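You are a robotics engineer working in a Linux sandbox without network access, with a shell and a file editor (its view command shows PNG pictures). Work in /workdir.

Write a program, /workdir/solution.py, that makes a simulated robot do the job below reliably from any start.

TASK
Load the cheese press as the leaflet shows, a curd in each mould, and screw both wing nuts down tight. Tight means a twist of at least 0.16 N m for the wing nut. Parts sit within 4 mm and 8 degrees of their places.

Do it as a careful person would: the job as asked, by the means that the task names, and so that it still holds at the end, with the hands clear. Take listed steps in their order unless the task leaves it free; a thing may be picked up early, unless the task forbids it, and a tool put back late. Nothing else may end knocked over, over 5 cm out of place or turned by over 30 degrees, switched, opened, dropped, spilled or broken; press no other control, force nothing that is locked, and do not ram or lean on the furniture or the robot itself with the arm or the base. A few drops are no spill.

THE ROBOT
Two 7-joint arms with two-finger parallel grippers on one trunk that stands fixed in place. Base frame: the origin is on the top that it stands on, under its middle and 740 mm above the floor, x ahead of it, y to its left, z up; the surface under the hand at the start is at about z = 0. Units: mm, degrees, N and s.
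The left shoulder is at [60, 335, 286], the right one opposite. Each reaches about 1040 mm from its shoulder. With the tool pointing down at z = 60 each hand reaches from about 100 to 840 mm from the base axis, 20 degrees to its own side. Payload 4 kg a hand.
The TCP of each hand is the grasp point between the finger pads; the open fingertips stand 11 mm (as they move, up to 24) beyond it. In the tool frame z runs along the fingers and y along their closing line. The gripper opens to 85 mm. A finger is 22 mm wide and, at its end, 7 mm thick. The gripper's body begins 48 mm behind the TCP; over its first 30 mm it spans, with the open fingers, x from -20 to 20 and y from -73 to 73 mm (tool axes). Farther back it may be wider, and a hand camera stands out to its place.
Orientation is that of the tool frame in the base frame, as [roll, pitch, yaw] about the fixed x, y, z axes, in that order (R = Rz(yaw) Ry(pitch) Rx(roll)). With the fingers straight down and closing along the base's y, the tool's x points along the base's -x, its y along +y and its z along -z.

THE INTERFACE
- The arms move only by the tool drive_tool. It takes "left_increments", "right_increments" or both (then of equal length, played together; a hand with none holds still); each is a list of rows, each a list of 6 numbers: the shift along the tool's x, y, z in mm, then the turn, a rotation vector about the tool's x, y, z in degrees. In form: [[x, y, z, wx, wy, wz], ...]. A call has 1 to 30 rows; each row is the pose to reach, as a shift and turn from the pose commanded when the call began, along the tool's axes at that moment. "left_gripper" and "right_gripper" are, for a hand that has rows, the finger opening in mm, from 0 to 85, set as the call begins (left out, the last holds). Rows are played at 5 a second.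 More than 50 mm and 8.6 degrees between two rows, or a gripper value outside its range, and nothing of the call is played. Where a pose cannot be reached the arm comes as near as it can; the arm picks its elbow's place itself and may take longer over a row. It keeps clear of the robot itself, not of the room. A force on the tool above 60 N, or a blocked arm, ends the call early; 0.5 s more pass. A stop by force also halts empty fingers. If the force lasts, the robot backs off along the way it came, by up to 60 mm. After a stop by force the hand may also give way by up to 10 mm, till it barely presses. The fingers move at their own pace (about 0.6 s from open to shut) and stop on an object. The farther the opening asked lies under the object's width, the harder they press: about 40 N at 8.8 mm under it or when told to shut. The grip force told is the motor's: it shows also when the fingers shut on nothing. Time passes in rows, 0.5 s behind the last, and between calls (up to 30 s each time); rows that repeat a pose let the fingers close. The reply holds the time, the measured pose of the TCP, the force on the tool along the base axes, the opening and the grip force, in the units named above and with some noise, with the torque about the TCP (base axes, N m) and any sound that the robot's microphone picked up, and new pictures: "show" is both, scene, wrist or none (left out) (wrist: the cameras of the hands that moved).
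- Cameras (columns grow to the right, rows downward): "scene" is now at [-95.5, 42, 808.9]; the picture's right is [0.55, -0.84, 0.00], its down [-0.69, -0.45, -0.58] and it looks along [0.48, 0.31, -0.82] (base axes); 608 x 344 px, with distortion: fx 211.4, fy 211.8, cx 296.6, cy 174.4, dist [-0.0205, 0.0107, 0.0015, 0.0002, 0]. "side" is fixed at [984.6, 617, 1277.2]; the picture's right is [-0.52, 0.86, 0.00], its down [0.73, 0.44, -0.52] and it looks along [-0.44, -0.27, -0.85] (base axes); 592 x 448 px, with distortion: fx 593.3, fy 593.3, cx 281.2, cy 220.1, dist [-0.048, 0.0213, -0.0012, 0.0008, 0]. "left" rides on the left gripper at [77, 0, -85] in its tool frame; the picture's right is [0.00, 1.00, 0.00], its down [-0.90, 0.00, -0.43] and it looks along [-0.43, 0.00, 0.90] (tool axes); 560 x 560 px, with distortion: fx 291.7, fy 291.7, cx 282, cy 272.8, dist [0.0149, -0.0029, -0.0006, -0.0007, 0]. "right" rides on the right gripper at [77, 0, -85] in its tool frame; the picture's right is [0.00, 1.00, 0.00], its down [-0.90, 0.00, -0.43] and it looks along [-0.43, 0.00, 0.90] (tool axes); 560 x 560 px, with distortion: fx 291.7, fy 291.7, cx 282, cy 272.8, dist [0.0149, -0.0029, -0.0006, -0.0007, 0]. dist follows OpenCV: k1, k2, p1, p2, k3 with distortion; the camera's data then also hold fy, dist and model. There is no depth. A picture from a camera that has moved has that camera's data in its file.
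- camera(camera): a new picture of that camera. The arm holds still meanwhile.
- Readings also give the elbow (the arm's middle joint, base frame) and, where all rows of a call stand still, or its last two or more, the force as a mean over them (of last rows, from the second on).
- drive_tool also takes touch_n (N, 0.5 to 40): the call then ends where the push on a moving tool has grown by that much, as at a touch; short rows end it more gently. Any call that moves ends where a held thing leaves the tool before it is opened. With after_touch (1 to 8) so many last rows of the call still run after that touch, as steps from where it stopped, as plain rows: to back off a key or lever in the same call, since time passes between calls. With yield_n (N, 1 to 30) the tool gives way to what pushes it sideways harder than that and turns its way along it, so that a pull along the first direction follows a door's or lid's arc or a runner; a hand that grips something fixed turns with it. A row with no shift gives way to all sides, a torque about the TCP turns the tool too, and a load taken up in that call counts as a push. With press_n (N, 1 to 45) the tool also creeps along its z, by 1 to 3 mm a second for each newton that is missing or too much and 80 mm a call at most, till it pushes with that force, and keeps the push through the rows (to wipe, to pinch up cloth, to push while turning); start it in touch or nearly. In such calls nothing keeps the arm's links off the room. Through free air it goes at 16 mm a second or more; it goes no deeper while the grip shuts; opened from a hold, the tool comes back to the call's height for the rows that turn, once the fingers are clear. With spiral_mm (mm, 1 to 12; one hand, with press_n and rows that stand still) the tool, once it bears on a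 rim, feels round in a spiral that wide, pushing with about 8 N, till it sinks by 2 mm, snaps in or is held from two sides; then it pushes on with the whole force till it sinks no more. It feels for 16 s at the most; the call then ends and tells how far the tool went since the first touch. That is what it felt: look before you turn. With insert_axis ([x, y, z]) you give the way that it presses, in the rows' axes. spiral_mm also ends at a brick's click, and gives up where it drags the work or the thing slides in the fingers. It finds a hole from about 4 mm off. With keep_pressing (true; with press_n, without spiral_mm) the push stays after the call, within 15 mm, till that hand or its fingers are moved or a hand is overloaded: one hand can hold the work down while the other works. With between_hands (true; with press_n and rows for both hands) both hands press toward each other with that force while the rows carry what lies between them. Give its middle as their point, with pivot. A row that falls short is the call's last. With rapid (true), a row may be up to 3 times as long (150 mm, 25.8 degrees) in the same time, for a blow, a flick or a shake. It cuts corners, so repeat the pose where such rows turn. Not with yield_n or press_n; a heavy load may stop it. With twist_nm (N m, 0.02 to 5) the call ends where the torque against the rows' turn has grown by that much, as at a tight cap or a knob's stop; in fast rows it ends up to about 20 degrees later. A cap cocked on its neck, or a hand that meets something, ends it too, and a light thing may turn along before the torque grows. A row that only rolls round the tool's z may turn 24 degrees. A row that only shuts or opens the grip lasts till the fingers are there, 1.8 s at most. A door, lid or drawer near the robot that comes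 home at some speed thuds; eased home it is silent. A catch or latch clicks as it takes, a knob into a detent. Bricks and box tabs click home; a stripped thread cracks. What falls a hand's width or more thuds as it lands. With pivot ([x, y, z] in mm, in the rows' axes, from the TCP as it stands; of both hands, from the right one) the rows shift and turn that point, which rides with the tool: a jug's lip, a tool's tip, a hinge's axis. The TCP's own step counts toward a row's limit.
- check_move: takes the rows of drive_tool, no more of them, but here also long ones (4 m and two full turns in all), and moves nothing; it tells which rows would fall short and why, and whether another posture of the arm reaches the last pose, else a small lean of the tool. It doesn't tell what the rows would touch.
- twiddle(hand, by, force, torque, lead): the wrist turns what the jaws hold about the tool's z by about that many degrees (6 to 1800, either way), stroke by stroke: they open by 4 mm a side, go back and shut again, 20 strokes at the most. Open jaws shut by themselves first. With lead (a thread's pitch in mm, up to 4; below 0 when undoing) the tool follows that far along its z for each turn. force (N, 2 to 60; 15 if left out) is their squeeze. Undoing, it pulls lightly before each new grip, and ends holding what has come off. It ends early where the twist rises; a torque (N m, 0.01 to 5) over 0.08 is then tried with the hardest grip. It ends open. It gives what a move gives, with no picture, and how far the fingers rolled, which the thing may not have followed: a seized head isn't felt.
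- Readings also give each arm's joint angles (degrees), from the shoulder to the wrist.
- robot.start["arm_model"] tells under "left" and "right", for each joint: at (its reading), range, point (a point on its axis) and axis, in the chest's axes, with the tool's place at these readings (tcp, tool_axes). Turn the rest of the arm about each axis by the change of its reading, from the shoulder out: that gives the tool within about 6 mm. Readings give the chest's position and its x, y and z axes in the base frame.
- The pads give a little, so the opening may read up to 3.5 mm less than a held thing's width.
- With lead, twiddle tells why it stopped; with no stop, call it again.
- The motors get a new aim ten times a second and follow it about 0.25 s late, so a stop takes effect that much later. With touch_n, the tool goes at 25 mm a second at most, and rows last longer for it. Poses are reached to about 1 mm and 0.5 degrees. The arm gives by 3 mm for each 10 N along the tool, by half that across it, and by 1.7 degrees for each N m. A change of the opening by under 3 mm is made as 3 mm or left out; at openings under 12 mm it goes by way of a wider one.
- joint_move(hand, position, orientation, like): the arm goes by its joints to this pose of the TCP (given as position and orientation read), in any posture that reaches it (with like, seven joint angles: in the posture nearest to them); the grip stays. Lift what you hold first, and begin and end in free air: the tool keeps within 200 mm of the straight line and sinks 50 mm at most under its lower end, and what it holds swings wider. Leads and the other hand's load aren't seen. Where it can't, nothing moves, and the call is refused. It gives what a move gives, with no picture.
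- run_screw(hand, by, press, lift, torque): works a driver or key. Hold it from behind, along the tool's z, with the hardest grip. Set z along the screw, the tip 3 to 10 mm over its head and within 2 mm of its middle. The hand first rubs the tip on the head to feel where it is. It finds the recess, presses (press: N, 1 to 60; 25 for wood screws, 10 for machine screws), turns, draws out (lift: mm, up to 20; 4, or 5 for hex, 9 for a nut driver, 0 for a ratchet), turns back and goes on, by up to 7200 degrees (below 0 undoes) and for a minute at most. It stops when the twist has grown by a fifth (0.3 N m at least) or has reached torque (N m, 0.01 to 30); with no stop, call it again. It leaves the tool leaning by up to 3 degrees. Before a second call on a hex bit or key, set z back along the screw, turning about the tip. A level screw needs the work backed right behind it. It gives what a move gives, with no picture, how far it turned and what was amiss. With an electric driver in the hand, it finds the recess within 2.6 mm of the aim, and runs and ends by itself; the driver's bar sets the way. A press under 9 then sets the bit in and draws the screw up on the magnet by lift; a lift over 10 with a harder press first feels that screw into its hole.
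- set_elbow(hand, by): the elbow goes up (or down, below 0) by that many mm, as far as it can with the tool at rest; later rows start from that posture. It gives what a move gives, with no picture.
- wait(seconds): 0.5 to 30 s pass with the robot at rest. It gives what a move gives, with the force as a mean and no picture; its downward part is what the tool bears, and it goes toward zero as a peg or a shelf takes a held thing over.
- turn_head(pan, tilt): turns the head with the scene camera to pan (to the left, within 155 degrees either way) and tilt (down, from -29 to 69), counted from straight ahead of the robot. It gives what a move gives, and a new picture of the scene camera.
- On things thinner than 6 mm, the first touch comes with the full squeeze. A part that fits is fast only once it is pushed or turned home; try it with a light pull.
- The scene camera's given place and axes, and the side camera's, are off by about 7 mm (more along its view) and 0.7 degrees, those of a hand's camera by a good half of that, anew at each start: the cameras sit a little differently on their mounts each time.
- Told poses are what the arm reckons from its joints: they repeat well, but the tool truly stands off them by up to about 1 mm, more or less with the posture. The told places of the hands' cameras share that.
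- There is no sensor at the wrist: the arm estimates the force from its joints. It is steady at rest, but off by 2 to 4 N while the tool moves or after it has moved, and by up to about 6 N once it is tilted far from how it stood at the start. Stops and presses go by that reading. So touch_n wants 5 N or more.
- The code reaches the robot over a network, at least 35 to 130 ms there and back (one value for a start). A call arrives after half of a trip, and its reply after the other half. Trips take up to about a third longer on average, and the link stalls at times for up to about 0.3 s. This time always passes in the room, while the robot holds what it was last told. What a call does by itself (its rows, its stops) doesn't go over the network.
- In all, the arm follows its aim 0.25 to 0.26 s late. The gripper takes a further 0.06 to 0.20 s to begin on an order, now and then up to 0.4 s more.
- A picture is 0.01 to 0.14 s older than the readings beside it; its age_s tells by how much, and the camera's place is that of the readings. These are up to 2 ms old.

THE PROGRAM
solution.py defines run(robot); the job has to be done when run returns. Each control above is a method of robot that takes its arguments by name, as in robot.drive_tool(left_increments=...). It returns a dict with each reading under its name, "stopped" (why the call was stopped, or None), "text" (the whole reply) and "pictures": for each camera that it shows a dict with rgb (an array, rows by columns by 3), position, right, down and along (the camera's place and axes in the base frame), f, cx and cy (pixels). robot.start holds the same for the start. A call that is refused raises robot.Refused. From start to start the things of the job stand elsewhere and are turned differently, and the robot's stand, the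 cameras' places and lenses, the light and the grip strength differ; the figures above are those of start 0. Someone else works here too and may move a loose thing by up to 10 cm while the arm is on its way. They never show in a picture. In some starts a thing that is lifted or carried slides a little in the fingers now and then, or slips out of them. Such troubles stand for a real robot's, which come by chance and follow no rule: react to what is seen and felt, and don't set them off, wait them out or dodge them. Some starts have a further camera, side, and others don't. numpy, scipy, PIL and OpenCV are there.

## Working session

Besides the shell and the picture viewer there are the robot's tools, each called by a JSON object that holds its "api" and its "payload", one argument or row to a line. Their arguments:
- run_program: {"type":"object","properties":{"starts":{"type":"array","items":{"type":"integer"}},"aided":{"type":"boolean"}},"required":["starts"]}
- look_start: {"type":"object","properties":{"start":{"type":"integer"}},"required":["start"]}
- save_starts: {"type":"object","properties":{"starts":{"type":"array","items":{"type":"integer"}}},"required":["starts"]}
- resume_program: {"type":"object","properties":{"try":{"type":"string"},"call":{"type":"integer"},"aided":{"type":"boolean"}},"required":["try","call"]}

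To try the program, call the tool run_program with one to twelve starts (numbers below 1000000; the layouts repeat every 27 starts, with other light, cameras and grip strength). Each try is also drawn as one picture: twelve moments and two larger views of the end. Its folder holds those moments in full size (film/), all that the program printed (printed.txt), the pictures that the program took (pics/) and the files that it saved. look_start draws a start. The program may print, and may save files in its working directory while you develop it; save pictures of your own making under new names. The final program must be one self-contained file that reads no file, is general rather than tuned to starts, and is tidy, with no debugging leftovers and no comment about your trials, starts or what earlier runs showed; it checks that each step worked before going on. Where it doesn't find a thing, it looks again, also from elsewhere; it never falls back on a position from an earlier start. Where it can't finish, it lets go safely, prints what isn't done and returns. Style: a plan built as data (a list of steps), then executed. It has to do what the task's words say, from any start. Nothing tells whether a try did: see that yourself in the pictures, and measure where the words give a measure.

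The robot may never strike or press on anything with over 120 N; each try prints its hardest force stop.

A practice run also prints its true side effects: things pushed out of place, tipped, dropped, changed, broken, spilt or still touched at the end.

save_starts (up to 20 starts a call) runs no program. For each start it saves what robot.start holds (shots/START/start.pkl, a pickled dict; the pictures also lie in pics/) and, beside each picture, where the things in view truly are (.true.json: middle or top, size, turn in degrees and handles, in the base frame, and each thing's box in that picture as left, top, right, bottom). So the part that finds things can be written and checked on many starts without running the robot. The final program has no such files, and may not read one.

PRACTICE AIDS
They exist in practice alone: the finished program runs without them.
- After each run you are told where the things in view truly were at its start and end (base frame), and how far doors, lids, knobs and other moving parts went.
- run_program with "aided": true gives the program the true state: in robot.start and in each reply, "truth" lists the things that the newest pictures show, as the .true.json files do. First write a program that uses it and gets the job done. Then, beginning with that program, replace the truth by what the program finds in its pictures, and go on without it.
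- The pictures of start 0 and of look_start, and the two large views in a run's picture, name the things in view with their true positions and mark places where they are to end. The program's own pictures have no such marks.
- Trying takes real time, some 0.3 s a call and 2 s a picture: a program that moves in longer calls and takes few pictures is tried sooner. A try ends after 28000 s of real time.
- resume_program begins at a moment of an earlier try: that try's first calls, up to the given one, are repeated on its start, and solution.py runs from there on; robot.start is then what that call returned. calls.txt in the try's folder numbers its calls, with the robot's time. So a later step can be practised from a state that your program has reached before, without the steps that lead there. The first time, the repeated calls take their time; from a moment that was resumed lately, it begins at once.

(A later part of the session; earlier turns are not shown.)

```bash
cd /workdir && cat build.sh && wc -l src/* && cat /tmp/tp1.txt | tail -40; ps aux | grep python | head; free -m
```

```text
#!/bin/sh
# build.sh [extra files]: concatenates the sources into solution.py
cd /workdir && cat src/*.py "$@" > solution.py
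   121 src/a_head.py
   190 src/b_arm.py
   213 src/c_shapes.py
   317 src/d_vision.py
   220 src/e_scene.py
   583 src/f_plan.py
   145 src/g_bench.py
   338 src/h_job.py
  2127 total
0 20s/4 tr:L(4) mo:R12 mo:L12 cu:L12 cu:L fo:R12 fo:L ba:L sp:L12 sp:L12 wa:L12 wa:R12 nu:R-45>L nu:L-24>L-35>L
1 20s/2 tr:R^66 mo:R mo:L-12 cu:R cu:R fo:R fo:L12 ba:L24 sp:L12 sp:R-45(4) wa:L12 wa:L24 nu:L>L-35>R nu:L12>L-35>R
2 21s/4 tr:R mo:L mo:L-12 cu:L cu:L-12 fo:R fo:R-12 ba:L12 sp:L sp:R12 wa:L12 wa:R-12 nu:R-35^94>L nu:R-12^108>R-35>R
3 19s/3 tr:L12^171 mo:L12 mo:L12^50 cu:L cu:R-12 fo:L fo:L-12 ba:L sp:L12 sp:L12 wa:L-24 wa:L-12 nu:L-35>L nu:L>L-35>L
4 24s/3 tr:L mo:R12 mo:L12 cu:R cu:R12 fo:R fo:L ba:L24 sp:R12 sp:L wa:L wa:L24 nu:L>L-45>R nu:L>L-45>R
5 20s/4 tr:L mo:R12 mo:R24 cu:R cu:R12 fo:R fo:L ba:R12 sp:R12 sp:R24 wa:R wa:L12 nu:R55>R nu:L-35^123>R-35>L
6 16s/2 tr:L12 mo:R12 mo:L cu:R cu:L fo:L fo:R12 ba:FAIL sp:L12 sp:R-12 wa:L wa:L12 nu:L-45>R nu:L-45>R
7 15s/2 tr:L^171 mo:R mo:R-12 cu:R cu:R12 fo:R fo:R12 ba:R24 sp:R12 sp:R12 wa:R12 wa:L35 nu:R-35>R nu:L24>R-35>R
8 20s/5 tr:L12 mo:L-12 mo:L12 cu:R cu:L12 fo:L fo:L12 ba:L sp:L sp:R24 wa:L wa:R24 nu:L-24^187>L nu:L-12^93>L-24>L
9 13s/1 tr:R mo:R12 mo:R-12 cu:L cu:L-12 fo:R fo:L ba:R-12 sp:L sp:R wa:R wa:R nu:R-45>L nu:R-35>L-35>R
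agent     2951  0.0  0.0   4320  2676 ?        S    01:39   0:00 grep python
               total        used        free      shared  buff/cache   available
Mem:            3984         458        3276          13         476        3526
Swap:              0           0           0
```

```bash
cd /workdir && cat src/a_head.py src/b_arm.py src/c_shapes.py
```

```text
"""Load the cheese press and screw both wing nuts down.

The job is a list of steps (PLAN). For each step a part is found with the hand cameras, picked,
stood up or passed on by way of the table where that is needed, fitted, and then checked.
Units are mm, degrees, N and s; places are in the robot's base frame.
"""
from contextlib import contextmanager, suppress
from copy import copy
from dataclasses import dataclass, replace
from functools import cached_property

import cv2
import numpy as np
from scipy.spatial.transform import Rotation

UP = np.array([0.0, 0.0, 1.0])


class Trouble(Exception):
    """A move or a step did not go as planned."""


class Dropped(Trouble):
    """The part is no longer between the fingers."""


class Lost(Trouble):
    """A thing is nowhere to be seen on the table."""


# ---------------------------------------------------------------- geometry

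def wrap(angle):
    return (angle + 180.0) % 360.0 - 180.0


def unit(v):
    return v / np.maximum(np.linalg.norm(v, axis=-1, keepdims=True), 1e-9)


def level(angle):
    """The horizontal unit vector with this bearing."""
    a = np.radians(angle)
    return np.stack([np.cos(a), np.sin(a), np.zeros_like(a)], -1)


def bearing(v):
    return np.degrees(np.arctan2(v[..., 1], v[..., 0]))


def turn(vector):
    """The rotation matrix of a rotation vector in degrees."""
    return Rotation.from_rotvec(np.array(vector, float), degrees=True).as_matrix()


def swing(a, b):
    """The rotation vector in degrees that takes one unit vector to another."""
    normal = np.cross(a, b)
    return unit(normal) * np.degrees(np.arctan2(np.linalg.norm(normal), a @ b))


def angle_between(a, b):
    return float(np.degrees(Rotation.from_matrix(a.T @ b).magnitude()))


def pose_of(position=(0, 0, 0), rotation=np.eye(3)):
    pose = np.eye(4)
    pose[:3, :3], pose[:3, 3] = rotation, position
    return pose


def inverse(pose):
    return pose_of(-pose[:3, :3].T @ pose[:3, 3], pose[:3, :3].T)


def carry(pose, points):
    return np.asarray(points, float) @ pose[:3, :3].T + pose[:3, 3]


def shifted(pose, by):
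    """The pose or poses, shifted by one vector or by many."""
    by = np.asarray(by, float)
    moved = np.broadcast_to(pose, np.broadcast_shapes(pose.shape[:-2], by.shape[:-1]) + (4, 4)).copy()
    moved[..., :3, 3] += by
    return moved


def nudged(pose, about, step):
    """The pose, shifted by step[:3] and turned by step[3:] about a point."""
    rotation = turn(step[3:])
    return pose_of(about + step[:3] + rotation @ (pose[:3, 3] - about), rotation @ pose[:3, :3])


def tool_axes(heading, lean):
    """Tool axes with a level closing line. The camera stands out toward the heading, and the
    fingers point that way by the lean."""
    heading, lean = np.broadcast_arrays(np.asarray(heading, float), np.radians(lean))
    ahead, c, s = level(heading), np.cos(lean)[..., None], np.sin(lean)[..., None]
    return np.stack([ahead * c + UP * s, level(heading - 90), ahead * s - UP * c], -1)


def tool_pose(position, heading, lean=0.0):
    return pose_of(position, tool_axes(heading, lean))


def heading_and_lean(pose):
    return float(wrap(bearing(pose[:3, 1]) + 90)), float(np.degrees(np.arctan2(pose[2, 0], -pose[2, 2])))


def fingertip(opening):
    """How far the fingertips stand beyond the TCP at this opening."""
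    return 11 + 0.93 * (np.sqrt(57.15 ** 2 - (opening / 2 - 4.9) ** 2) - 43)


def straight(start, end, step=45.0, turn_step=8.0):
    """Poses on the straight way from start (left out) to end."""
    shift = end[:3, 3] - start[:3, 3]
    spin = Rotation.from_matrix(end[:3, :3] @ start[:3, :3].T).as_rotvec(degrees=True)
    count = int(max(1, np.ceil(np.linalg.norm(shift) / step), np.ceil(np.linalg.norm(spin) / turn_step)))
    return [pose_of(start[:3, 3] + shift * t, turn(spin * t) @ start[:3, :3]) for t in np.arange(1, count + 1) / count]


# ---------------------------------------------------------------- the arms

class Link:
    """The robot, with its latest readings."""

    def __init__(self, robot):
        self.robot, self.reply = robot, robot.start

    def call(self, name, **arguments):
        try:
            reply = getattr(self.robot, name)(**arguments)
        except self.robot.Refused as refusal:
            raise Trouble(f"{name} was refused: {refusal}") from None
        if "left_position" in reply:
            self.reply = reply
        return reply


class Arm:
    """One arm: what it can reach with its elbow up, and checked moves."""

    def __init__(self, link, side):
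        self.link, self.side, self.mirror = link, side, 1 if side == "left" else -1
        start = link.robot.start
        model = start["arm_model"][side]
        points = np.array(model["point"]) + start["chest position"]
        self.shoulder = np.array([points[0, 0], points[0, 1], points[1, 2]])
        self.upper = np.linalg.norm(points[3] - points[1])
        self.fore = np.linalg.norm(points[5] - points[3])
        self.hand = np.linalg.norm(np.array(model["tcp"]) + start["chest position"] - points[5])
        self.aim = self.pose
        self.opening = 85.0
        self.parking = self.from_polar([310, self.mirror * 45, 350, -self.mirror * 30, 0])

    def reading(self, name):
        return self.link.reply[f"{self.side}_{name}"]

    @property
    def pose(self):
        rotation = Rotation.from_euler("xyz", self.reading("orientation"), degrees=True).as_matrix()
        return pose_of(self.reading("position"), rotation)

    @property
    def width(self):
        return self.reading("gripper_width")

    def wrist(self, poses):
        return poses[..., :3, 3] - self.hand * poses[..., :3, 2]

    def posture(self, poses):
        """Joint angles and elbow places with the elbow up, and the distance from shoulder to wrist."""
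        out = self.wrist(poses) - self.shoulder
        span, azimuth = np.linalg.norm(out, axis=-1), bearing(out)
        a, b = self.upper, self.fore
        lift = np.arccos(np.clip((a * a + span ** 2 - b * b) / (2 * a * span), -1, 1))
        pitch = np.arccos(out[..., 2] / span) - lift
        bend = np.arccos(np.clip((span ** 2 - a * a - b * b) / (2 * a * b), -1, 1))
        ahead, slope = level(azimuth), (pitch + bend)[..., None]
        elbow = self.shoulder + a * (ahead * np.sin(pitch)[..., None] + UP * np.cos(pitch)[..., None])
        forearm = np.stack([ahead * np.cos(slope) - UP * np.sin(slope), level(azimuth + 90),
                            ahead * np.sin(slope) + UP * np.cos(slope)], -2)
        m = forearm @ poses[..., :3, :3]
        joints = [-self.mirror * np.radians(azimuth), pitch, np.zeros_like(pitch), bend,
                  self.mirror * np.arctan2(m[..., 1, 2], m[..., 0, 2]), np.arccos(np.clip(m[..., 2, 2], -1, 1)),
                  self.mirror * np.arctan2(-m[..., 2, 1], m[..., 2, 0])]
        return np.degrees(np.stack(joints, -1)), elbow, span

    def ease(self, poses):
        """How far the poses lie inside the arm's limits, in degrees or the like; below 0 is out of reach."""
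        joints, _, span = self.posture(poses)
        joints = np.abs(joints)
        radius = np.linalg.norm((self.wrist(poses) - self.shoulder)[..., :2], axis=-1)
        return np.min([(span - 250) / 2, (self.upper + self.fore - 6 - span) / 2, (radius - 130) / 2,
                       135 - joints[..., 0], 140 - joints[..., 4], 113 - joints[..., 5], joints[..., 5] - 8,
                       160 - joints[..., 6]], axis=0)

    def rows(self, poses):
        steps = inverse(self.aim) @ np.array(poses)
        return np.hstack([steps[:, :3, 3], Rotation.from_matrix(steps[:, :3, :3]).as_rotvec(degrees=True)])

    def play(self, poses, opening=None, rest=1, **options):
        """Drives through the poses. Returns why the move was stopped, or None."""
        poses = list(poses) + [poses[-1]] * rest
        if opening is not None:
            self.opening = options[f"{self.side}_gripper"] = float(opening)
        while poses:
            rows = self.rows(poses[:30])
            wide = np.flatnonzero(np.linalg.norm(rows[:, 3:], axis=1) > 170)
            count = wide[0] if len(wide) else len(rows)
            reply = self.link.call("drive_tool", **{f"{self.side}_increments": rows[:count].tolist()}, **options)
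            options.pop(f"{self.side}_gripper", None)
            self.aim, poses = poses[count - 1], poses[count:]
            if reply["stopped"]:
                self.aim = self.pose
                return reply["stopped"]
            missed = np.linalg.norm(self.pose[:3, 3] - self.aim[:3, 3])
            if "press_n" in options:
                self.aim = shifted(self.aim, self.aim[:3, 2] * (inverse(self.aim) @ self.pose)[2, 3])
            elif missed > 6 or angle_between(self.pose[:3, :3], self.aim[:3, :3]) > 4:
                self.aim = self.pose
                return f"the {self.side} arm fell short by {missed:.0f} mm"
        return None

    def follow(self, poses, opening=None, **options):
        """Drives through the poses, which is expected to go without a stop."""
        stopped = self.play(poses, opening, **options)
        if stopped:
            raise (Dropped if "left the tool" in stopped else Trouble)(stopped)

    def cruise(self, poses, opening=None):
        """Follows a long way in stages, and raises the elbow again where it has sagged."""
        for stage in np.array_split(np.array(poses), int(np.ceil(len(poses) / 14))):
            self.follow(stage, opening)
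            opening, sag = None, self.posture(self.aim)[1][2] - self.reading("elbow")[2]
            if sag > 15:
                with suppress(Trouble):
                    self.link.call("set_elbow", hand=self.side, by=float(sag))

    def move(self, pose, step=45.0, opening=None):
        self.follow(straight(self.aim, pose, step), opening)

    def grip(self, opening):
        self.play([self.aim], opening)

    def roll(self, by, step, **options):
        """Turns the hand about its own axis. Returns why that was stopped, or None."""
        count = max(1, int(np.ceil(abs(by) / step)))
        return self.play([self.aim @ pose_of(rotation=turn(by * (i + 1) / count * UP)) for i in range(count)], **options)

    def settle(self, within=0.4):
        """Takes up what friction leaves between the aim and the hand."""
        goal = self.aim
        for _ in range(3):
            miss = goal[:3, 3] - self.pose[:3, 3]
            twist = Rotation.from_matrix(goal[:3, :3] @ self.pose[:3, :3].T).as_rotvec(degrees=True)
            if np.linalg.norm(miss) < within and np.linalg.norm(twist) < within:
                break
            self.follow([pose_of(goal[:3, 3] + 0.7 * miss, turn(0.7 * twist) @ goal[:3, :3])], rest=0)
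            self.aim = goal

    def would_reach(self, poses):
        """Asks the robot whether it can follow these poses from where it stands."""
        keep = np.unique(np.linspace(0, len(poses) - 1, min(len(poses), 30)).round().astype(int))
        rows = self.rows([poses[i] for i in keep])
        if np.linalg.norm(rows[:, 3:], axis=1).max() > 170:
            return True
        try:
            return "fall short" not in self.link.call("check_move", **{f"{self.side}_increments": rows.tolist()})["text"]
        except Trouble:
            return True

    def strain(self):
        """How far the arm's posture has strayed from the one with the elbow up, in degrees."""
        return np.abs(np.array(self.reading("joint angles")) - self.posture(self.aim)[0]).max()

    def swing_to(self, pose):
        """Goes by the joints to a pose high in free air and ends with the elbow up."""
        orientation = Rotation.from_matrix(pose[:3, :3]).as_euler("xyz", degrees=True)
        self.link.call("joint_move", hand=self.side, position=pose[:3, 3].tolist(),
                       orientation=orientation.tolist(), like=self.posture(pose)[0].tolist())
        self.aim = self.pose

    def polar(self, pose):
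        """A pose as wrist radius, wrist azimuth, TCP height, heading from the azimuth, and lean."""
        out = self.wrist(pose) - self.shoulder
        heading, lean = heading_and_lean(pose)
        return np.array([np.hypot(*out[:2]), bearing(out), pose[2, 3], wrap(heading - bearing(out)), lean])

    def from_polar(self, values):
        radius, azimuth, height, twist, lean = np.moveaxis(np.asarray(values, float), -1, 0)
        poses = np.zeros(radius.shape + (4, 4))
        poses[..., :3, :3], poses[..., 3, 3] = tool_axes(azimuth + twist, lean), 1
        poses[..., :3, 3] = self.shoulder + radius[..., None] * level(azimuth) + self.hand * poses[..., :3, 2]
        poses[..., 2, 3] = height
        return poses

    def arc(self, start, end, step=45.0, turn_step=7.8):
        """Poses from start to end that swing round the shoulder, so that the wrist doesn't wind up."""
        a, b = self.polar(start), self.polar(end)
        fine = self.from_polar(a + np.linspace(0, 1, 61)[:, None] * (b - a))
        turned = Rotation.from_matrix(fine[1:, :3, :3] @ fine[:-1, :3, :3].transpose(0, 2, 1)).magnitude()
        effort = np.maximum(np.linalg.norm(np.diff(fine[:, :3, 3], axis=0), axis=1) / step, np.degrees(turned) / turn_step)
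        done = np.r_[0, np.cumsum(effort + 1e-6)]
        count = int(np.ceil(done[-1]))
        shares = np.interp(np.arange(1, count + 1) / count * done[-1], done, np.linspace(0, 1, 61))
        return list(self.from_polar(a + shares[:, None] * (b - a)))



# ---------------------------------------------------------------- the shapes of things

def disc(radius, x=0.0, y=0.0, sides=36):
    return level(np.arange(sides) * 360 / sides)[:, :2] * radius / np.cos(np.pi / sides) + [x, y]


def oblong(half_x, half_y, x=0.0, y=0.0, corner=0.0):
    signs = np.array([[1, -1], [1, 1], [-1, 1], [-1, -1]])
    if corner:
        arcs = level(np.linspace(-90, 0, 4) + np.arange(0, 360, 90)[:, None])[..., :2]
        return (signs[:, None] * [half_x - corner, half_y - corner] + corner * arcs).reshape(-1, 2) + [x, y]
    return signs * [half_x, half_y] + np.array([x, y])


class Solid:
    """A convex prism, perhaps with holes. Its edges are sampled as a point and the normals of the two faces."""

    def __init__(self, outline, low, high, holes=(), edges="all", place=np.eye(4), spacing=6.0, bevel=0.0, bulge=0.0,
                 paint=None):
        a = np.c_[outline, np.zeros(len(outline))]
        b = np.roll(a, -1, axis=0)
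        sides = unit(np.cross(b - a, UP))
        self.corners = carry(place, np.r_[a + low * UP, a + high * UP])
        self.normals = np.r_[sides, [UP, -UP]] @ place[:3, :3].T
        self.offsets = (self.corners @ self.normals.T).max(0)
        self.middle = (self.corners.min(0) + self.corners.max(0)) / 2
        self.radius = np.linalg.norm(self.corners - self.middle, axis=1).max()
        self.holes, self.skin, self.paint = holes, 0.4 + bevel + bulge, paint
        lines = [(p + high * UP, q + high * UP, UP, n) for p, q, n in zip(a, b, sides)] if edges != "none" else []
        if edges == "all":
            lines += [(p + low * UP, q + low * UP, -UP, n) for p, q, n in zip(a, b, sides)]
            lines += [(p + low * UP, p + high * UP, m, n) for p, m, n in zip(a, np.roll(sides, 1, axis=0), sides)]
        samples = []
        for p, q, m, n in lines:
            count = int(np.ceil(np.linalg.norm(q - p) / spacing))
            inset = (bevel * (m + n) + bulge * n) * (m @ n < 0.5)
            samples += [(p + (q - p) * (i + 0.5) / count - inset, m, n) for i in range(count)]
        self.edges = np.reshape(samples, (-1, 3, 3)) @ place[:3, :3].T
        self.edges[:, 0] += place[:3, 3]
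        for hole in holes:
            rims = hole.edges[np.abs(hole.edges[:, 1] @ place[:3, 2]) > 0.9]
            self.edges = np.r_[self.edges, rims * np.array([1, 1, -1])[:, None]]

    def distance(self, points):
        distance = (points @ self.normals.T - self.offsets).max(-1)
        for hole in self.holes:
            distance = np.maximum(distance, -hole.bore_distance(points))
        return distance

    def bore(self):
        """The faces of a hole, which is open at its top."""
        return np.delete(self.normals, -2, axis=0), np.delete(self.offsets, -2)

    def bore_distance(self, points):
        normals, offsets = self.bore()
        return (points @ normals.T - offsets).max(-1)

    def hides(self, origin, points):
        def passage(normals, offsets):
            rate = (points - origin) @ normals.T
            share = (offsets - normals @ origin) / np.where(rate == 0, 1e-9, rate)
            return np.where(rate < 0, share, 0).max(1), np.minimum(np.where(rate >= 0, share, 1).min(1), 1)

        enter, leave = passage(self.normals, self.offsets - self.skin)
        hidden = enter < leave
        for hole in self.holes:
            normals, offsets = hole.bore()
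            first, last = passage(normals, offsets + 0.4)
            hidden &= (first > enter) | (last < leave)
        return hidden


def tube(outer, inner, low, high, floor=None, edges="all", x=0.0):
    bore = Solid(disc(inner, x), low if floor is None else floor, high, edges=edges if floor is None else "top")
    return Solid(disc(outer, x), low, high, [bore], edges)


UPRIGHT, ON_SIDE, UPSIDE_DOWN = np.eye(3), turn([0, 90, 0]), turn([0, 180, 0])


@dataclass(eq=False)
class Kind:
    """A kind of thing, in its own axes, with the origin in the middle of its underside."""
    name: str
    paint: str
    solids: list
    rests: list             # ways to lie: a rotation, the height of what is seen best, and the paint there
    period: float = 0.0     # the turn about its own z after which it looks the same; 0 if it is round
    count: int = 1
    reversible: bool = False

    @cached_property
    def corners(self):
        return np.concatenate([solid.corners for solid in self.solids])

    @cached_property
    def middle(self):
        return (self.corners.min(0) + self.corners.max(0)) / 2

    @cached_property
    def radius(self):
        return np.linalg.norm(self.corners - self.middle, axis=1).max()

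    @cached_property
    def exposed(self):
        points = np.concatenate([solid.edges[:, 0] for solid in self.solids])
        return sum(solid.distance(points) < 0.2 for solid in self.solids) < 2

    @cached_property
    def edges(self):
        return np.concatenate([solid.edges for solid in self.solids])[self.exposed]

    @cached_property
    def edge_tones(self):
        return np.array([TONES[solid.paint or self.paint] for solid in self.solids for _ in solid.edges])[self.exposed]

    def resting(self, rotation, x, y, yaw, support=0.0):
        rotation = turn(yaw * UP) @ rotation
        middle = rotation @ self.middle
        return pose_of([x - middle[0], y - middle[1], support - (self.corners @ rotation[2]).min()], rotation)


@dataclass(eq=False)
class Thing:
    kind: Kind
    pose: np.ndarray
    score: float = 0.0      # the share of its edges that the pictures show
    look: float = 1.0       # how well its paint and outline matched in the search

    @property
    def middle(self):
        return carry(self.pose, self.kind.middle)

    @property
    def axis(self):
        return self.pose[:3, 2]

    @property
    def tilt(self):
        return float(np.degrees(np.arccos(np.clip(self.axis[2], -1, 1))))

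    @property
    def corners(self):
        return carry(self.pose, self.kind.corners)

    def reversed(self):
        return Thing(self.kind, nudged(self.pose, self.middle, np.r_[0, 0, 0, 180 * self.pose[:3, 0]]), self.score, self.look)

    def distance(self, points, within=60.0):
        """How far the points lie from the thing; exact enough up to the given distance."""
        points = carry(inverse(self.pose), points)
        distance = np.full(points.shape[:-1], within, float)
        for solid in self.kind.solids:
            near = np.linalg.norm(points - solid.middle, axis=-1) < solid.radius + within
            if near.any():
                distance[near] = np.minimum(distance[near], solid.distance(points[near]))
        return distance

    def hides(self, origin, points):
        hidden = np.zeros(len(points), bool)
        if np.linalg.norm(np.cross(unit(points - origin), self.middle - origin), axis=1).min() < self.kind.radius:
            back = inverse(self.pose)
            for solid in self.kind.solids:
                hidden |= solid.hides(carry(back, origin), carry(back, points))
        return hidden


ROD_X, ROD_TOP, MOULD_X = 112.0, 217.0, 40.0
WING = np.array([[9.5, 5], [20, 10], [24, 19], [20.5, 24], [15, 24], [8.5, 12.5]])
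SHEET = pose_of([0, -96, 0], turn([62, 0, 0]))

BASE = Kind("press base", "wood", [
    Solid(oblong(140, 70), 0, 35, spacing=8, bevel=0.3),
    *[Solid(disc(4, x, sides=16), 35, ROD_TOP, edges="none") for x in (-ROD_X, ROD_X)],
    *[Solid(disc(11, x, sides=24), 35, 39, edges="top", paint="bare") for x in (-ROD_X, ROD_X)],
], [(UPRIGHT, 35, "wood")], period=180)
TRAY = Kind("whey tray", "steel", [
    Solid(oblong(85, 45, corner=8), 0, 20, [Solid(oblong(82.3, 42.3, corner=5.3), 4, 20, edges="top")],
          edges="top", bevel=0.4),
], [(UPRIGHT, 20, "ridge")], period=180)
MOULD = Kind("mould", "white", [tube(29, 26, 0, 70, floor=4)],
             [(UPRIGHT, 70, "ridge"), (ON_SIDE, 29, "white"), (UPSIDE_DOWN, 70, "white")], count=2)
CURD = Kind("curd", "white", [Solid(disc(23.5), 0, 54, bulge=1.3)],
            [(UPRIGHT, 54, "white"), (ON_SIDE, 23, "cream")], count=2, reversible=True)
FOLLOWER = Kind("follower", "blue", [Solid(disc(25), 0, 12), Solid(disc(11.8), 12, 44)],
                [(UPRIGHT, 12, "blue"), (turn([0, 112, 0]), 20, "blue"), (UPSIDE_DOWN, 40, "blue")], count=2)
BAR = Kind("pressing bar", "red", [
    Solid(oblong(130, 18), 0, 20, [Solid(disc(6, x, sides=16), 0, 20, edges="top") for x in (-ROD_X, ROD_X)],
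          spacing=8, bevel=0.3),
], [(UPRIGHT, 20, "red"), (turn([90, 0, 0]), 36, "red")], period=180, reversible=True)
SPRING = Kind("spring", "coil", [tube(9, 6.7, 0, 38.7)], [(UPRIGHT, 38.7, "ridge"), (ON_SIDE, 9, "busy")], count=2, reversible=True)
WASHER = Kind("washer", "white", [tube(14, 5.2, 0, 8)], [(UPRIGHT, 8, "white"), (ON_SIDE, 14, "white")], count=2, reversible=True)
NUT = Kind("wing nut", "brass", [
    Solid(disc(9.5, sides=24), 0, 12.5),
    *[Solid(WING, -2.2, 2.2, place=pose_of(rotation=turn([0, 0, yaw]) @ turn([90, 0, 0])), spacing=3) for yaw in (0, 180)],
], [(turn([90, 0, 0]), 10, "brass"), (UPRIGHT, 14, "brass"), (UPSIDE_DOWN, 14, "brass")], period=180, count=2)
SLATE = Kind("slate", "slate", [Solid(oblong(80, 40), 0, 8, edges="top")], [(UPRIGHT, 8, "slate")], period=180)
PEG_BOARD = Kind("peg board", "wood", [
    Solid(oblong(105, 28), 0, 8, edges="top"),
    *[Solid(disc(4.5, x, sides=8), 8, 24, edges="none") for x in (-75, -25, 25, 75)],
], [(UPRIGHT, 8, "wood")], period=180)
LEAFLET = Kind("leaflet", "white", [
    Solid(oblong(210, 148.5, y=148.5), -3, 0, edges="top", place=SHEET, spacing=15),
    Solid([[-92, 0], [97, 0], [44, 258]], -170, 170, edges="none", place=pose_of(rotation=turn([0, 0, 90]) @ turn([90, 0, 0]))),
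], [(UPRIGHT, 0, "covered")], period=180)
MAST = Kind("mast", "", [
    Solid(disc(48, sides=16), 0, 90, edges="none"),
    Solid(oblong(85, 28, x=-30), 85, 135, edges="none"),
    Solid(oblong(20, 18), 0, 520, edges="none", place=pose_of([5, 0, 125], turn([0, -6, 0]))),
], [])
COLUMN = Kind("column", "", [Solid(disc(55, sides=16), 0, 350, edges="none")], [])
```

```bash
cd /workdir && cat src/d_vision.py
```

```text
# ---------------------------------------------------------------- seeing

# Colours are told against the table's: ranges of log brightness, of log(red / green) and of log(blue / green).
COLOURS = {
    "table": [(-0.3, 0.15), (-0.012, 0.012), (-0.012, 0.012)],
    "white": [(0.38, 9.0), (-0.06, 0.03), (-0.13, 0.03)],
    "cream": [(0.0, 9.0), (-0.04, 0.05), (-0.22, -0.07)],
    "blue": [(-1.2, 0.5), (-1.0, -0.25), (0.22, 1.0)],
    "brass": [(-1.3, 0.7), (0.03, 0.45), (-2.0, -0.42)],
    "red": [(-0.8, 0.0), (0.22, 0.4), (-0.27, -0.1)],
    "wood": [(-0.05, 0.35), (0.08, 0.18), (-0.3, -0.17)],
    "slate": [(-0.8, -0.4), (-0.1, -0.045), (0.06, 0.13)],
}
COLOUR_FADE = (0.18, 0.04, 0.05)

# What grows from the background into a thing: weights for brightness, red, blue and fine texture.
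TONES = {"white": (1.7, 0, 0, 0), "steel": (3.0, 0, 0, 0), "coil": (2.0, 0, 0, 0.9), "blue": (0, -1.3, 1.3, 0),
         "brass": (0, 0, -1.8, 0), "red": (0, 3.6, 0, 0), "wood": (0, 2.0, -3.3, 0), "slate": (-2.4, 0, 0, 0),
         "bare": (1.0, -1.5, 2.0, 0)}


def blur(image, sigma):
    return cv2.GaussianBlur(image, (0, 0), sigma)


class Eye:
    """What is learnt about one camera: how it sits on its mount, and the colour it gives the table."""

    def __init__(self, shift, twist):
        self.mount, self.slack, self.tints = np.eye(4), np.repeat([float(shift), twist], 3), np.zeros((80, 80))

    def note(self, logs):
        logs = logs[(logs[..., 0] > 4.4) & (logs[..., 0] < 5.3)]
        self.tints += np.histogram2d(logs[:, 1], logs[:, 2], 80, [(-0.16, 0.16)] * 2)[0]

    def tint(self):
        return (np.array(np.unravel_index(blur(self.tints, 1).argmax(), self.tints.shape)) + 0.5) * 0.004 - 0.16


class View:
    """A picture without distortion, and the camera that took it."""

    def __init__(self, picture, eye, tool=None):
        self.lens = np.array([[picture["f"], 0, picture["cx"]], [0, picture.get("fy", picture["f"]), picture["cy"]], [0, 0, 1]])
        self.rgb = cv2.undistort(np.ascontiguousarray(picture["rgb"]), self.lens, np.array(picture.get("dist", np.zeros(5)), float))
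        u, _, v = np.linalg.svd(np.array([picture["right"], picture["down"], picture["along"]], float).T)
        self.told, self.eye, self.tool, self.on_hand = pose_of(picture["position"], u @ v), eye, tool, tool is not None
        self.up, self.shadowed, self.load, self.zoom = UP, 0.1, [], float(np.clip(380 / self.told[2, 3], 1, 2.5))
        eye.note(blur(self.logs(), 2)[::3, ::3])

    def logs(self):
        logs = np.log(blur(self.rgb.astype(np.float32), 0.6) + 4)
        return np.stack([logs.mean(-1), logs[..., 0] - logs[..., 1], logs[..., 2] - logs[..., 1]], -1)

    @property
    def pose(self):
        return self.told @ self.eye.mount

    @cached_property
    def tones(self):
        """Log brightness, redness and blueness against the table's, and fine texture."""
        tint, colours = self.eye.tint(), self.logs()
        logs = blur(colours, 2)[::3, ::3].reshape(-1, 3)
        table = logs[(np.abs(logs[:, 1:] - tint) < 0.008).all(1) & (logs[:, 0] > 4.4)]
        colours -= np.array([np.percentile(table[:, 0], 55) if len(table) > 600 else 4.93, *tint], np.float32)
        return np.dstack([colours, np.clip(3 * blur(self.ridges(colours), 1.5 * self.zoom), 0, 1)])

    def ridges(self, colours):
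        """How much each pixel lies on a thin, bright, grey line."""
        brightness = blur(colours[..., 0], 0.4 * self.zoom)
        probe = cv2.getStructuringElement(cv2.MORPH_ELLIPSE, (2 * int(3 * self.zoom) + 1,) * 2)
        lines = brightness - cv2.morphologyEx(brightness, cv2.MORPH_OPEN, probe)
        return np.clip(lines / 0.15 - 0.15, 0, 1) * np.clip(2 - np.abs(colours[..., 2]) / 0.1, 0, 1)

    @cached_property
    def clear(self):
        """Where the picture shows the room and not the gripper or its own border."""
        covered = np.zeros(self.rgb.shape[:2], np.uint8)
        if self.on_hand:
            dark = ((self.tones[..., 0] < -0.8) & (np.abs(self.tones[..., 1:3]) < 0.16).all(-1)).astype(np.uint8)
            dark[:int(0.55 * len(dark))] = 0
            labels = cv2.connectedComponents(cv2.morphologyEx(dark, cv2.MORPH_OPEN, np.ones((3, 3))))[1]
            covered = np.isin(labels, np.setdiff1d(labels[-12], 0)).astype(np.uint8)
            covered = cv2.morphologyEx(covered, cv2.MORPH_CLOSE, np.ones((17, 17)))
        covered[self.rgb.max(-1) == 0] = 1
        covered[[0, -1]] = covered[:, [0, -1]] = 1
        return cv2.dilate(covered, np.ones((7, 7))) == 0

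    def paint(self, name):
        """How much each pixel looks like this paint, from 0 to 1."""
        if name not in COLOURS:
            return self.ridges(self.tones) if name == "ridge" else self.tones[..., 3]
        outside = [np.maximum(low - tone, tone - high) / fade
                   for tone, (low, high), fade in zip(cv2.split(self.tones), COLOURS[name], COLOUR_FADE)]
        return np.clip(1 - np.max(outside, axis=0), 0, 1)

    def from_tool(self):
        """The same view with all places told in the axes of the tool that carries the camera."""
        view = copy(self)
        view.tones, view.clear, view.told = self.tones, self.clear, inverse(self.tool) @ self.told
        view.up, view.shadowed, view.load = self.tool[2, :3], 0.6, []
        return view

    def project(self, points):
        """The pixels of the points, and the points in the camera's axes."""
        local = carry(inverse(self.pose), points)
        return local[..., :2] / np.maximum(local[..., 2:], 1) * np.diag(self.lens)[:2] + self.lens[:2, 2], local

    def shows(self, points):
        pixels, local = self.project(points)
        return (sample(self.clear.view(np.uint8), pixels) > 0) & (local[..., 2] > 30)

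    def worth(self, hiders):
        """How much each pixel tells about what lies on the table, from 0 to 255."""
        columns, rows = np.meshgrid(*[np.arange(n, dtype=np.float32) for n in self.clear.shape[::-1]])
        x, y = (columns - self.lens[0, 2]) / self.lens[0, 0], (rows - self.lens[1, 2]) / self.lens[1, 1]
        up = self.pose[2, :3]
        steepness = -(x * up[0] + y * up[1] + up[2]) / np.sqrt(x * x + y * y + 1)
        worth = (255 * np.clip(2 * steepness - 0.8, 0, 1) * self.clear).astype(np.uint8)
        for thing in hiders:
            for solid in thing.kind.solids:
                shares = np.linspace(0, 1, 12)[:, None, None]
                low, high = np.split(carry(thing.pose, solid.corners), 2)
                pixels, local = self.project(np.concatenate([*(low + shares * (high - low)),
                                                             *(low + shares * (np.roll(low, 1, axis=0) - low)),
                                                             *(high + shares * (np.roll(high, 1, axis=0) - high))]))
                if (local[:, 2] > 20).sum() > 2:
                    cv2.fillConvexPoly(worth, cv2.convexHull(pixels[local[:, 2] > 20].astype(np.int32)), 0)
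        return worth


def sample(image, pixels):
    shape = pixels.shape[:-1]
    grid = np.clip(pixels, -9, 9999).astype(np.float32).reshape(-1, shape[-1] if shape else 1, 2)
    return cv2.remap(image, grid, None, cv2.INTER_LINEAR).reshape(shape + image.shape[2:])


class Chart:
    """Several views, laid over each other as seen from straight above."""

    def __init__(self, views, low, high, hiders=(), cell=2.0):
        self.views, self.low, self.cell, self.layers = views, np.array(low, float), cell, {}
        self.size = tuple(int(n) for n in (np.array(high) - self.low) / cell)
        self.worths, self.painted = [view.worth(hiders) for view in views], {}

    def layer(self, paint, height):
        """How much the views agree on the paint at this height."""
        if paint == "covered":
            return np.clip(1.5 - 3 * self.layer("table", height), 0, 1)
        if (paint, height) not in self.layers:
            total = np.zeros(self.size[::-1] + (2,), np.float32)
            plane = np.array([[self.cell, 0, self.low[0]], [0, self.cell, self.low[1]], [0, 0, height], [0, 0, 1]])
            if paint not in self.painted:
                self.painted = {paint: [np.dstack([(view.paint(paint) * worth + 0.5).astype(np.uint8), worth])
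                                        for view, worth in zip(self.views, self.worths)]}
            for view, image in zip(self.views, self.painted[paint]):
                total += cv2.warpPerspective(image, view.lens @ inverse(view.pose)[:3] @ plane, self.size,
                                             flags=cv2.INTER_LINEAR | cv2.WARP_INVERSE_MAP)
            self.layers[paint, height] = total[..., 0] / (total[..., 1] + 75)
        return self.layers[paint, height]

    def at(self, layer, points):
        return sample(layer, (np.asarray(points)[..., :2] - self.low) / self.cell)

    def vacant(self, things):
        """The cells that none of these things stands on."""
        taken = np.zeros(self.size[::-1], np.uint8)
        for thing in things:
            cv2.fillConvexPoly(taken, cv2.convexHull(((thing.corners[:, :2] - self.low) / self.cell).astype(np.int32)), 1)
        return taken == 0

    def table(self):
        """The cells within the table's outline."""
        seen = cv2.morphologyEx((self.layer("table", 0) > 0.5).astype(np.uint8), cv2.MORPH_OPEN, np.ones((5, 5)))
        _, labels, stats, _ = cv2.connectedComponentsWithStats(seen)
        outline = cv2.convexHull(cv2.findNonZero((labels == 1 + stats[1:, cv2.CC_STAT_AREA].argmax()).astype(np.uint8)))
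        return cv2.fillConvexPoly(np.zeros_like(seen), outline, 1) > 0

    def inside_table(self):
        """How far each cell lies inside the table's outline."""
        table = self.table().astype(np.uint8)
        return self.cell * (cv2.distanceTransform(table, cv2.DIST_L2, 5) - cv2.distanceTransform(1 - table, cv2.DIST_L2, 5))

    def stencil(self, kind, pose, paint):
        """Positive where the thing shows its paint from above, negative around and in its holes."""
        fine = self.cell / 4
        half = 4 * int((kind.radius + 14) / self.cell)
        body = np.zeros((2 * half + 4, 2 * half + 4), np.uint8)

        def fill(solid, value):
            corners = carry(pose, solid.corners)[:, :2] / fine + half + 1.5
            cv2.fillConvexPoly(body, cv2.convexHull(np.round(corners * 8).astype(np.int32)), value, shift=3)

        for solid in kind.solids:
            fill(solid, 1)
        around = cv2.distanceTransform(1 - body, cv2.DIST_L2, 3) * fine
        if pose[2, 2] > 0.9:
            for hole in (hole for solid in kind.solids for hole in solid.holes):
                fill(hole, 0)
        gap = cv2.distanceTransform(1 - body, cv2.DIST_L2, 3) * fine
        blank = (gap > 1.5) & (np.maximum(around, gap) < (5 if paint == "ridge" else 12))
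        stencil = (body / body.sum() - blank / blank.sum()).astype(np.float32)
        return 16 * cv2.resize(stencil, None, fx=0.25, fy=0.25, interpolation=cv2.INTER_AREA)

    def guesses(self, kind, rest, support, count, where=None):
        """The likeliest places for a thing that lies in this way."""
        rotation, height, paint = rest
        layer = self.layer(paint, height + support)
        level_axis = abs(rotation[2, 2]) < 0.9
        span = 360 if level_axis else kind.period
        yaws = np.arange(0, span, min(15, (80 if paint == "ridge" else 160) * self.cell / kind.radius)) if span else [0.0]
        best, best_yaw = np.full(layer.shape, -1, np.float32), np.zeros(layer.shape, np.float32)
        for yaw in yaws:
            score = cv2.filter2D(layer, -1, self.stencil(kind, kind.resting(rotation, 0, 0, yaw), paint),
                                 borderType=cv2.BORDER_CONSTANT)
            best_yaw[score > best] = yaw
            best = np.maximum(best, score)
        found = []
        if where is not None:
            best[~where] = -1
        for _ in range(count):
            _, score, _, (column, row) = cv2.minMaxLoc(best)
            if score > 0.1:
                x, y = self.low + self.cell * np.array([column, row])
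                found.append(Thing(kind, kind.resting(rotation, x, y, best_yaw[row, column], support), look=score))
            cv2.circle(best, (column, row), int(min(kind.radius, 40) / self.cell), -1, -1)
        return found


def trace(thing, view, others, reach):
    """Looks for the thing's edges near where they should be. For each visible sample it returns the point,
    how its pixel moves across the edge per mm, the offset found in pixels, the edge's strength and its trust."""
    origin, rotation = view.pose[:3, 3], thing.pose[:3, :3]
    points, first, second = np.moveaxis(thing.kind.edges @ rotation.T, 1, 0)
    points = points + thing.pose[:3, 3]
    sight = unit(origin - points)
    facing = [(normal * sight).sum(1) for normal in (first, second)]
    outline = (facing[0] > 0) != (facing[1] > 0)
    shading = (first - second) @ view.up
    crease = (np.minimum(*facing) > 0) & (np.abs(shading) > 0.5) & (np.abs((first * second).sum(1)) < 0.5)
    keep = np.flatnonzero((outline | crease) & view.shows(points))
    for other in [thing, *view.load, *others]:
        if len(keep):
            keep = keep[~other.hides(origin, points[keep])]
    if len(keep) < 6:
        return None
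    points, first, second, outline, shading = (a[keep] for a in (points, first, second, outline, shading))
    inward = np.where(outline[:, None], -first - second, np.where(shading[:, None] > 0, -second, -first))
    across = unit(np.cross(np.cross(first, second), sight[keep]))
    across *= np.sign((across * inward).sum(1))[:, None]
    pixels, local = view.project(points)
    normal = across @ view.pose[:3, :2]
    rate = across * (view.lens[0, 0] / local[:, 2] / np.linalg.norm(normal, axis=1))[:, None]
    offsets = np.arange(-reach - 1.5, reach + 1.6, 0.5)
    profiles = sample(view.tones, pixels[:, None] + unit(normal)[:, None] * offsets[:, None])
    profiles[..., 0] = np.exp(profiles[..., 0])
    tone = np.where(outline[:, None], thing.kind.edge_tones[keep], TONES["steel"])
    profiles = (profiles * tone[:, None]).sum(-1)
    slopes, offsets = profiles[:, 4:] - profiles[:, :-4], offsets[2:-2]
    before, middle, after = slopes[:, :-2], slopes[:, 1:-1], slopes[:, 2:]
    peaks = np.where((middle >= before) & (middle > after), np.clip(middle, 0, 0.6), 0)
    best = np.arange(len(keep)), (peaks * np.exp(-0.5 * (offsets[1:-1] / reach) ** 2)).argmax(1)
    bend = np.maximum(2 * middle[best] - before[best] - after[best], 1e-6)
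    offset = offsets[1:-1][best[1]] + np.clip(0.25 * (after[best] - before[best]) / bend, -0.25, 0.25)
    underneath = np.minimum(first @ view.up, second @ view.up) < -0.8
    return points, rate, offset, np.clip((peaks[best] - 0.04) / 0.2, 0, 1), np.where(underneath, view.shadowed, 1)


FIXED = 0.001
LOOSE = (30, 30, 6, 15, 15, 30)


def on_level(shift=30.0, twist=30.0):
    """The slack of a thing that stays flat on its support."""
    return shift, shift, FIXED, FIXED, FIXED, twist


def fit(things, views, others=(), slack=LOOSE, reaches=(5, 3, 2, 2), eyes=(), axes=np.eye(3), as_one=False):
    """Moves the things, and the given eyes on their mounts, till their edges lie on those in the views.
    slack tells how far a thing may shift along and turn about the axes. Sets each thing's score."""
    leaders = {thing: things[0] if as_one else thing for thing in things}
    blocks = {item: slice(6 * i, 6 * i + 6) for i, item in enumerate([*dict.fromkeys(leaders.values()), *eyes])}
    both = np.kron(np.eye(2), axes)
    stiffness = np.kron(np.eye(len(blocks)), both @ np.diag(np.array(slack, float) ** -2) @ both.T)
    moved = np.zeros(6 * len(blocks))
    for eye in eyes:
        stiffness[blocks[eye], blocks[eye]] = np.diag(eye.slack ** -2)
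        moved[blocks[eye]] = np.r_[eye.mount[:3, 3], Rotation.from_matrix(eye.mount[:3, :3]).as_rotvec(degrees=True)]
    for reach in reaches:
        matrix, vector = stiffness.copy(), -stiffness @ moved
        pivots = {thing: leader.middle for thing, leader in leaders.items()}
        for thing, leader in leaders.items():
            hiders, agreed, seen = [t for t in [*things, *others] if t is not thing], 0.0, 8.0
            for view in views:
                traced = trace(thing, view, hiders, reach)
                if traced is None:
                    continue
                points, rate, offset, strength, trust = traced
                rows = np.zeros((len(points), len(moved)))
                rows[:, blocks[leader]] = np.c_[rate, np.radians(np.cross(points - pivots[thing], rate))]
                if view.eye in blocks:
                    lever = np.radians(np.cross(points - view.pose[:3, 3], rate))
                    rows[:, blocks[view.eye]] = -np.c_[rate @ view.pose[:3, :3], lever @ view.pose[:3, :3]]
                weight = strength * trust / (1 + (offset / (0.3 * reach)) ** 2) * min(1, 40 / trust.sum()) * 2
                matrix += rows.T @ (rows * weight[:, None])
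                vector += rows.T @ (offset * weight)
                agreed += (strength * trust * np.clip(2.5 - 1.25 * np.abs(offset), 0, 1)).sum()
                seen += trust.sum()
            thing.score = agreed / seen
        step = np.linalg.solve(matrix, vector)
        moved += step
        for thing, leader in leaders.items():
            thing.pose = nudged(thing.pose, pivots[thing], step[blocks[leader]])
        for eye in eyes:
            eye.mount = eye.mount @ pose_of(step[blocks[eye]][:3], turn(step[blocks[eye]][3:]))
```

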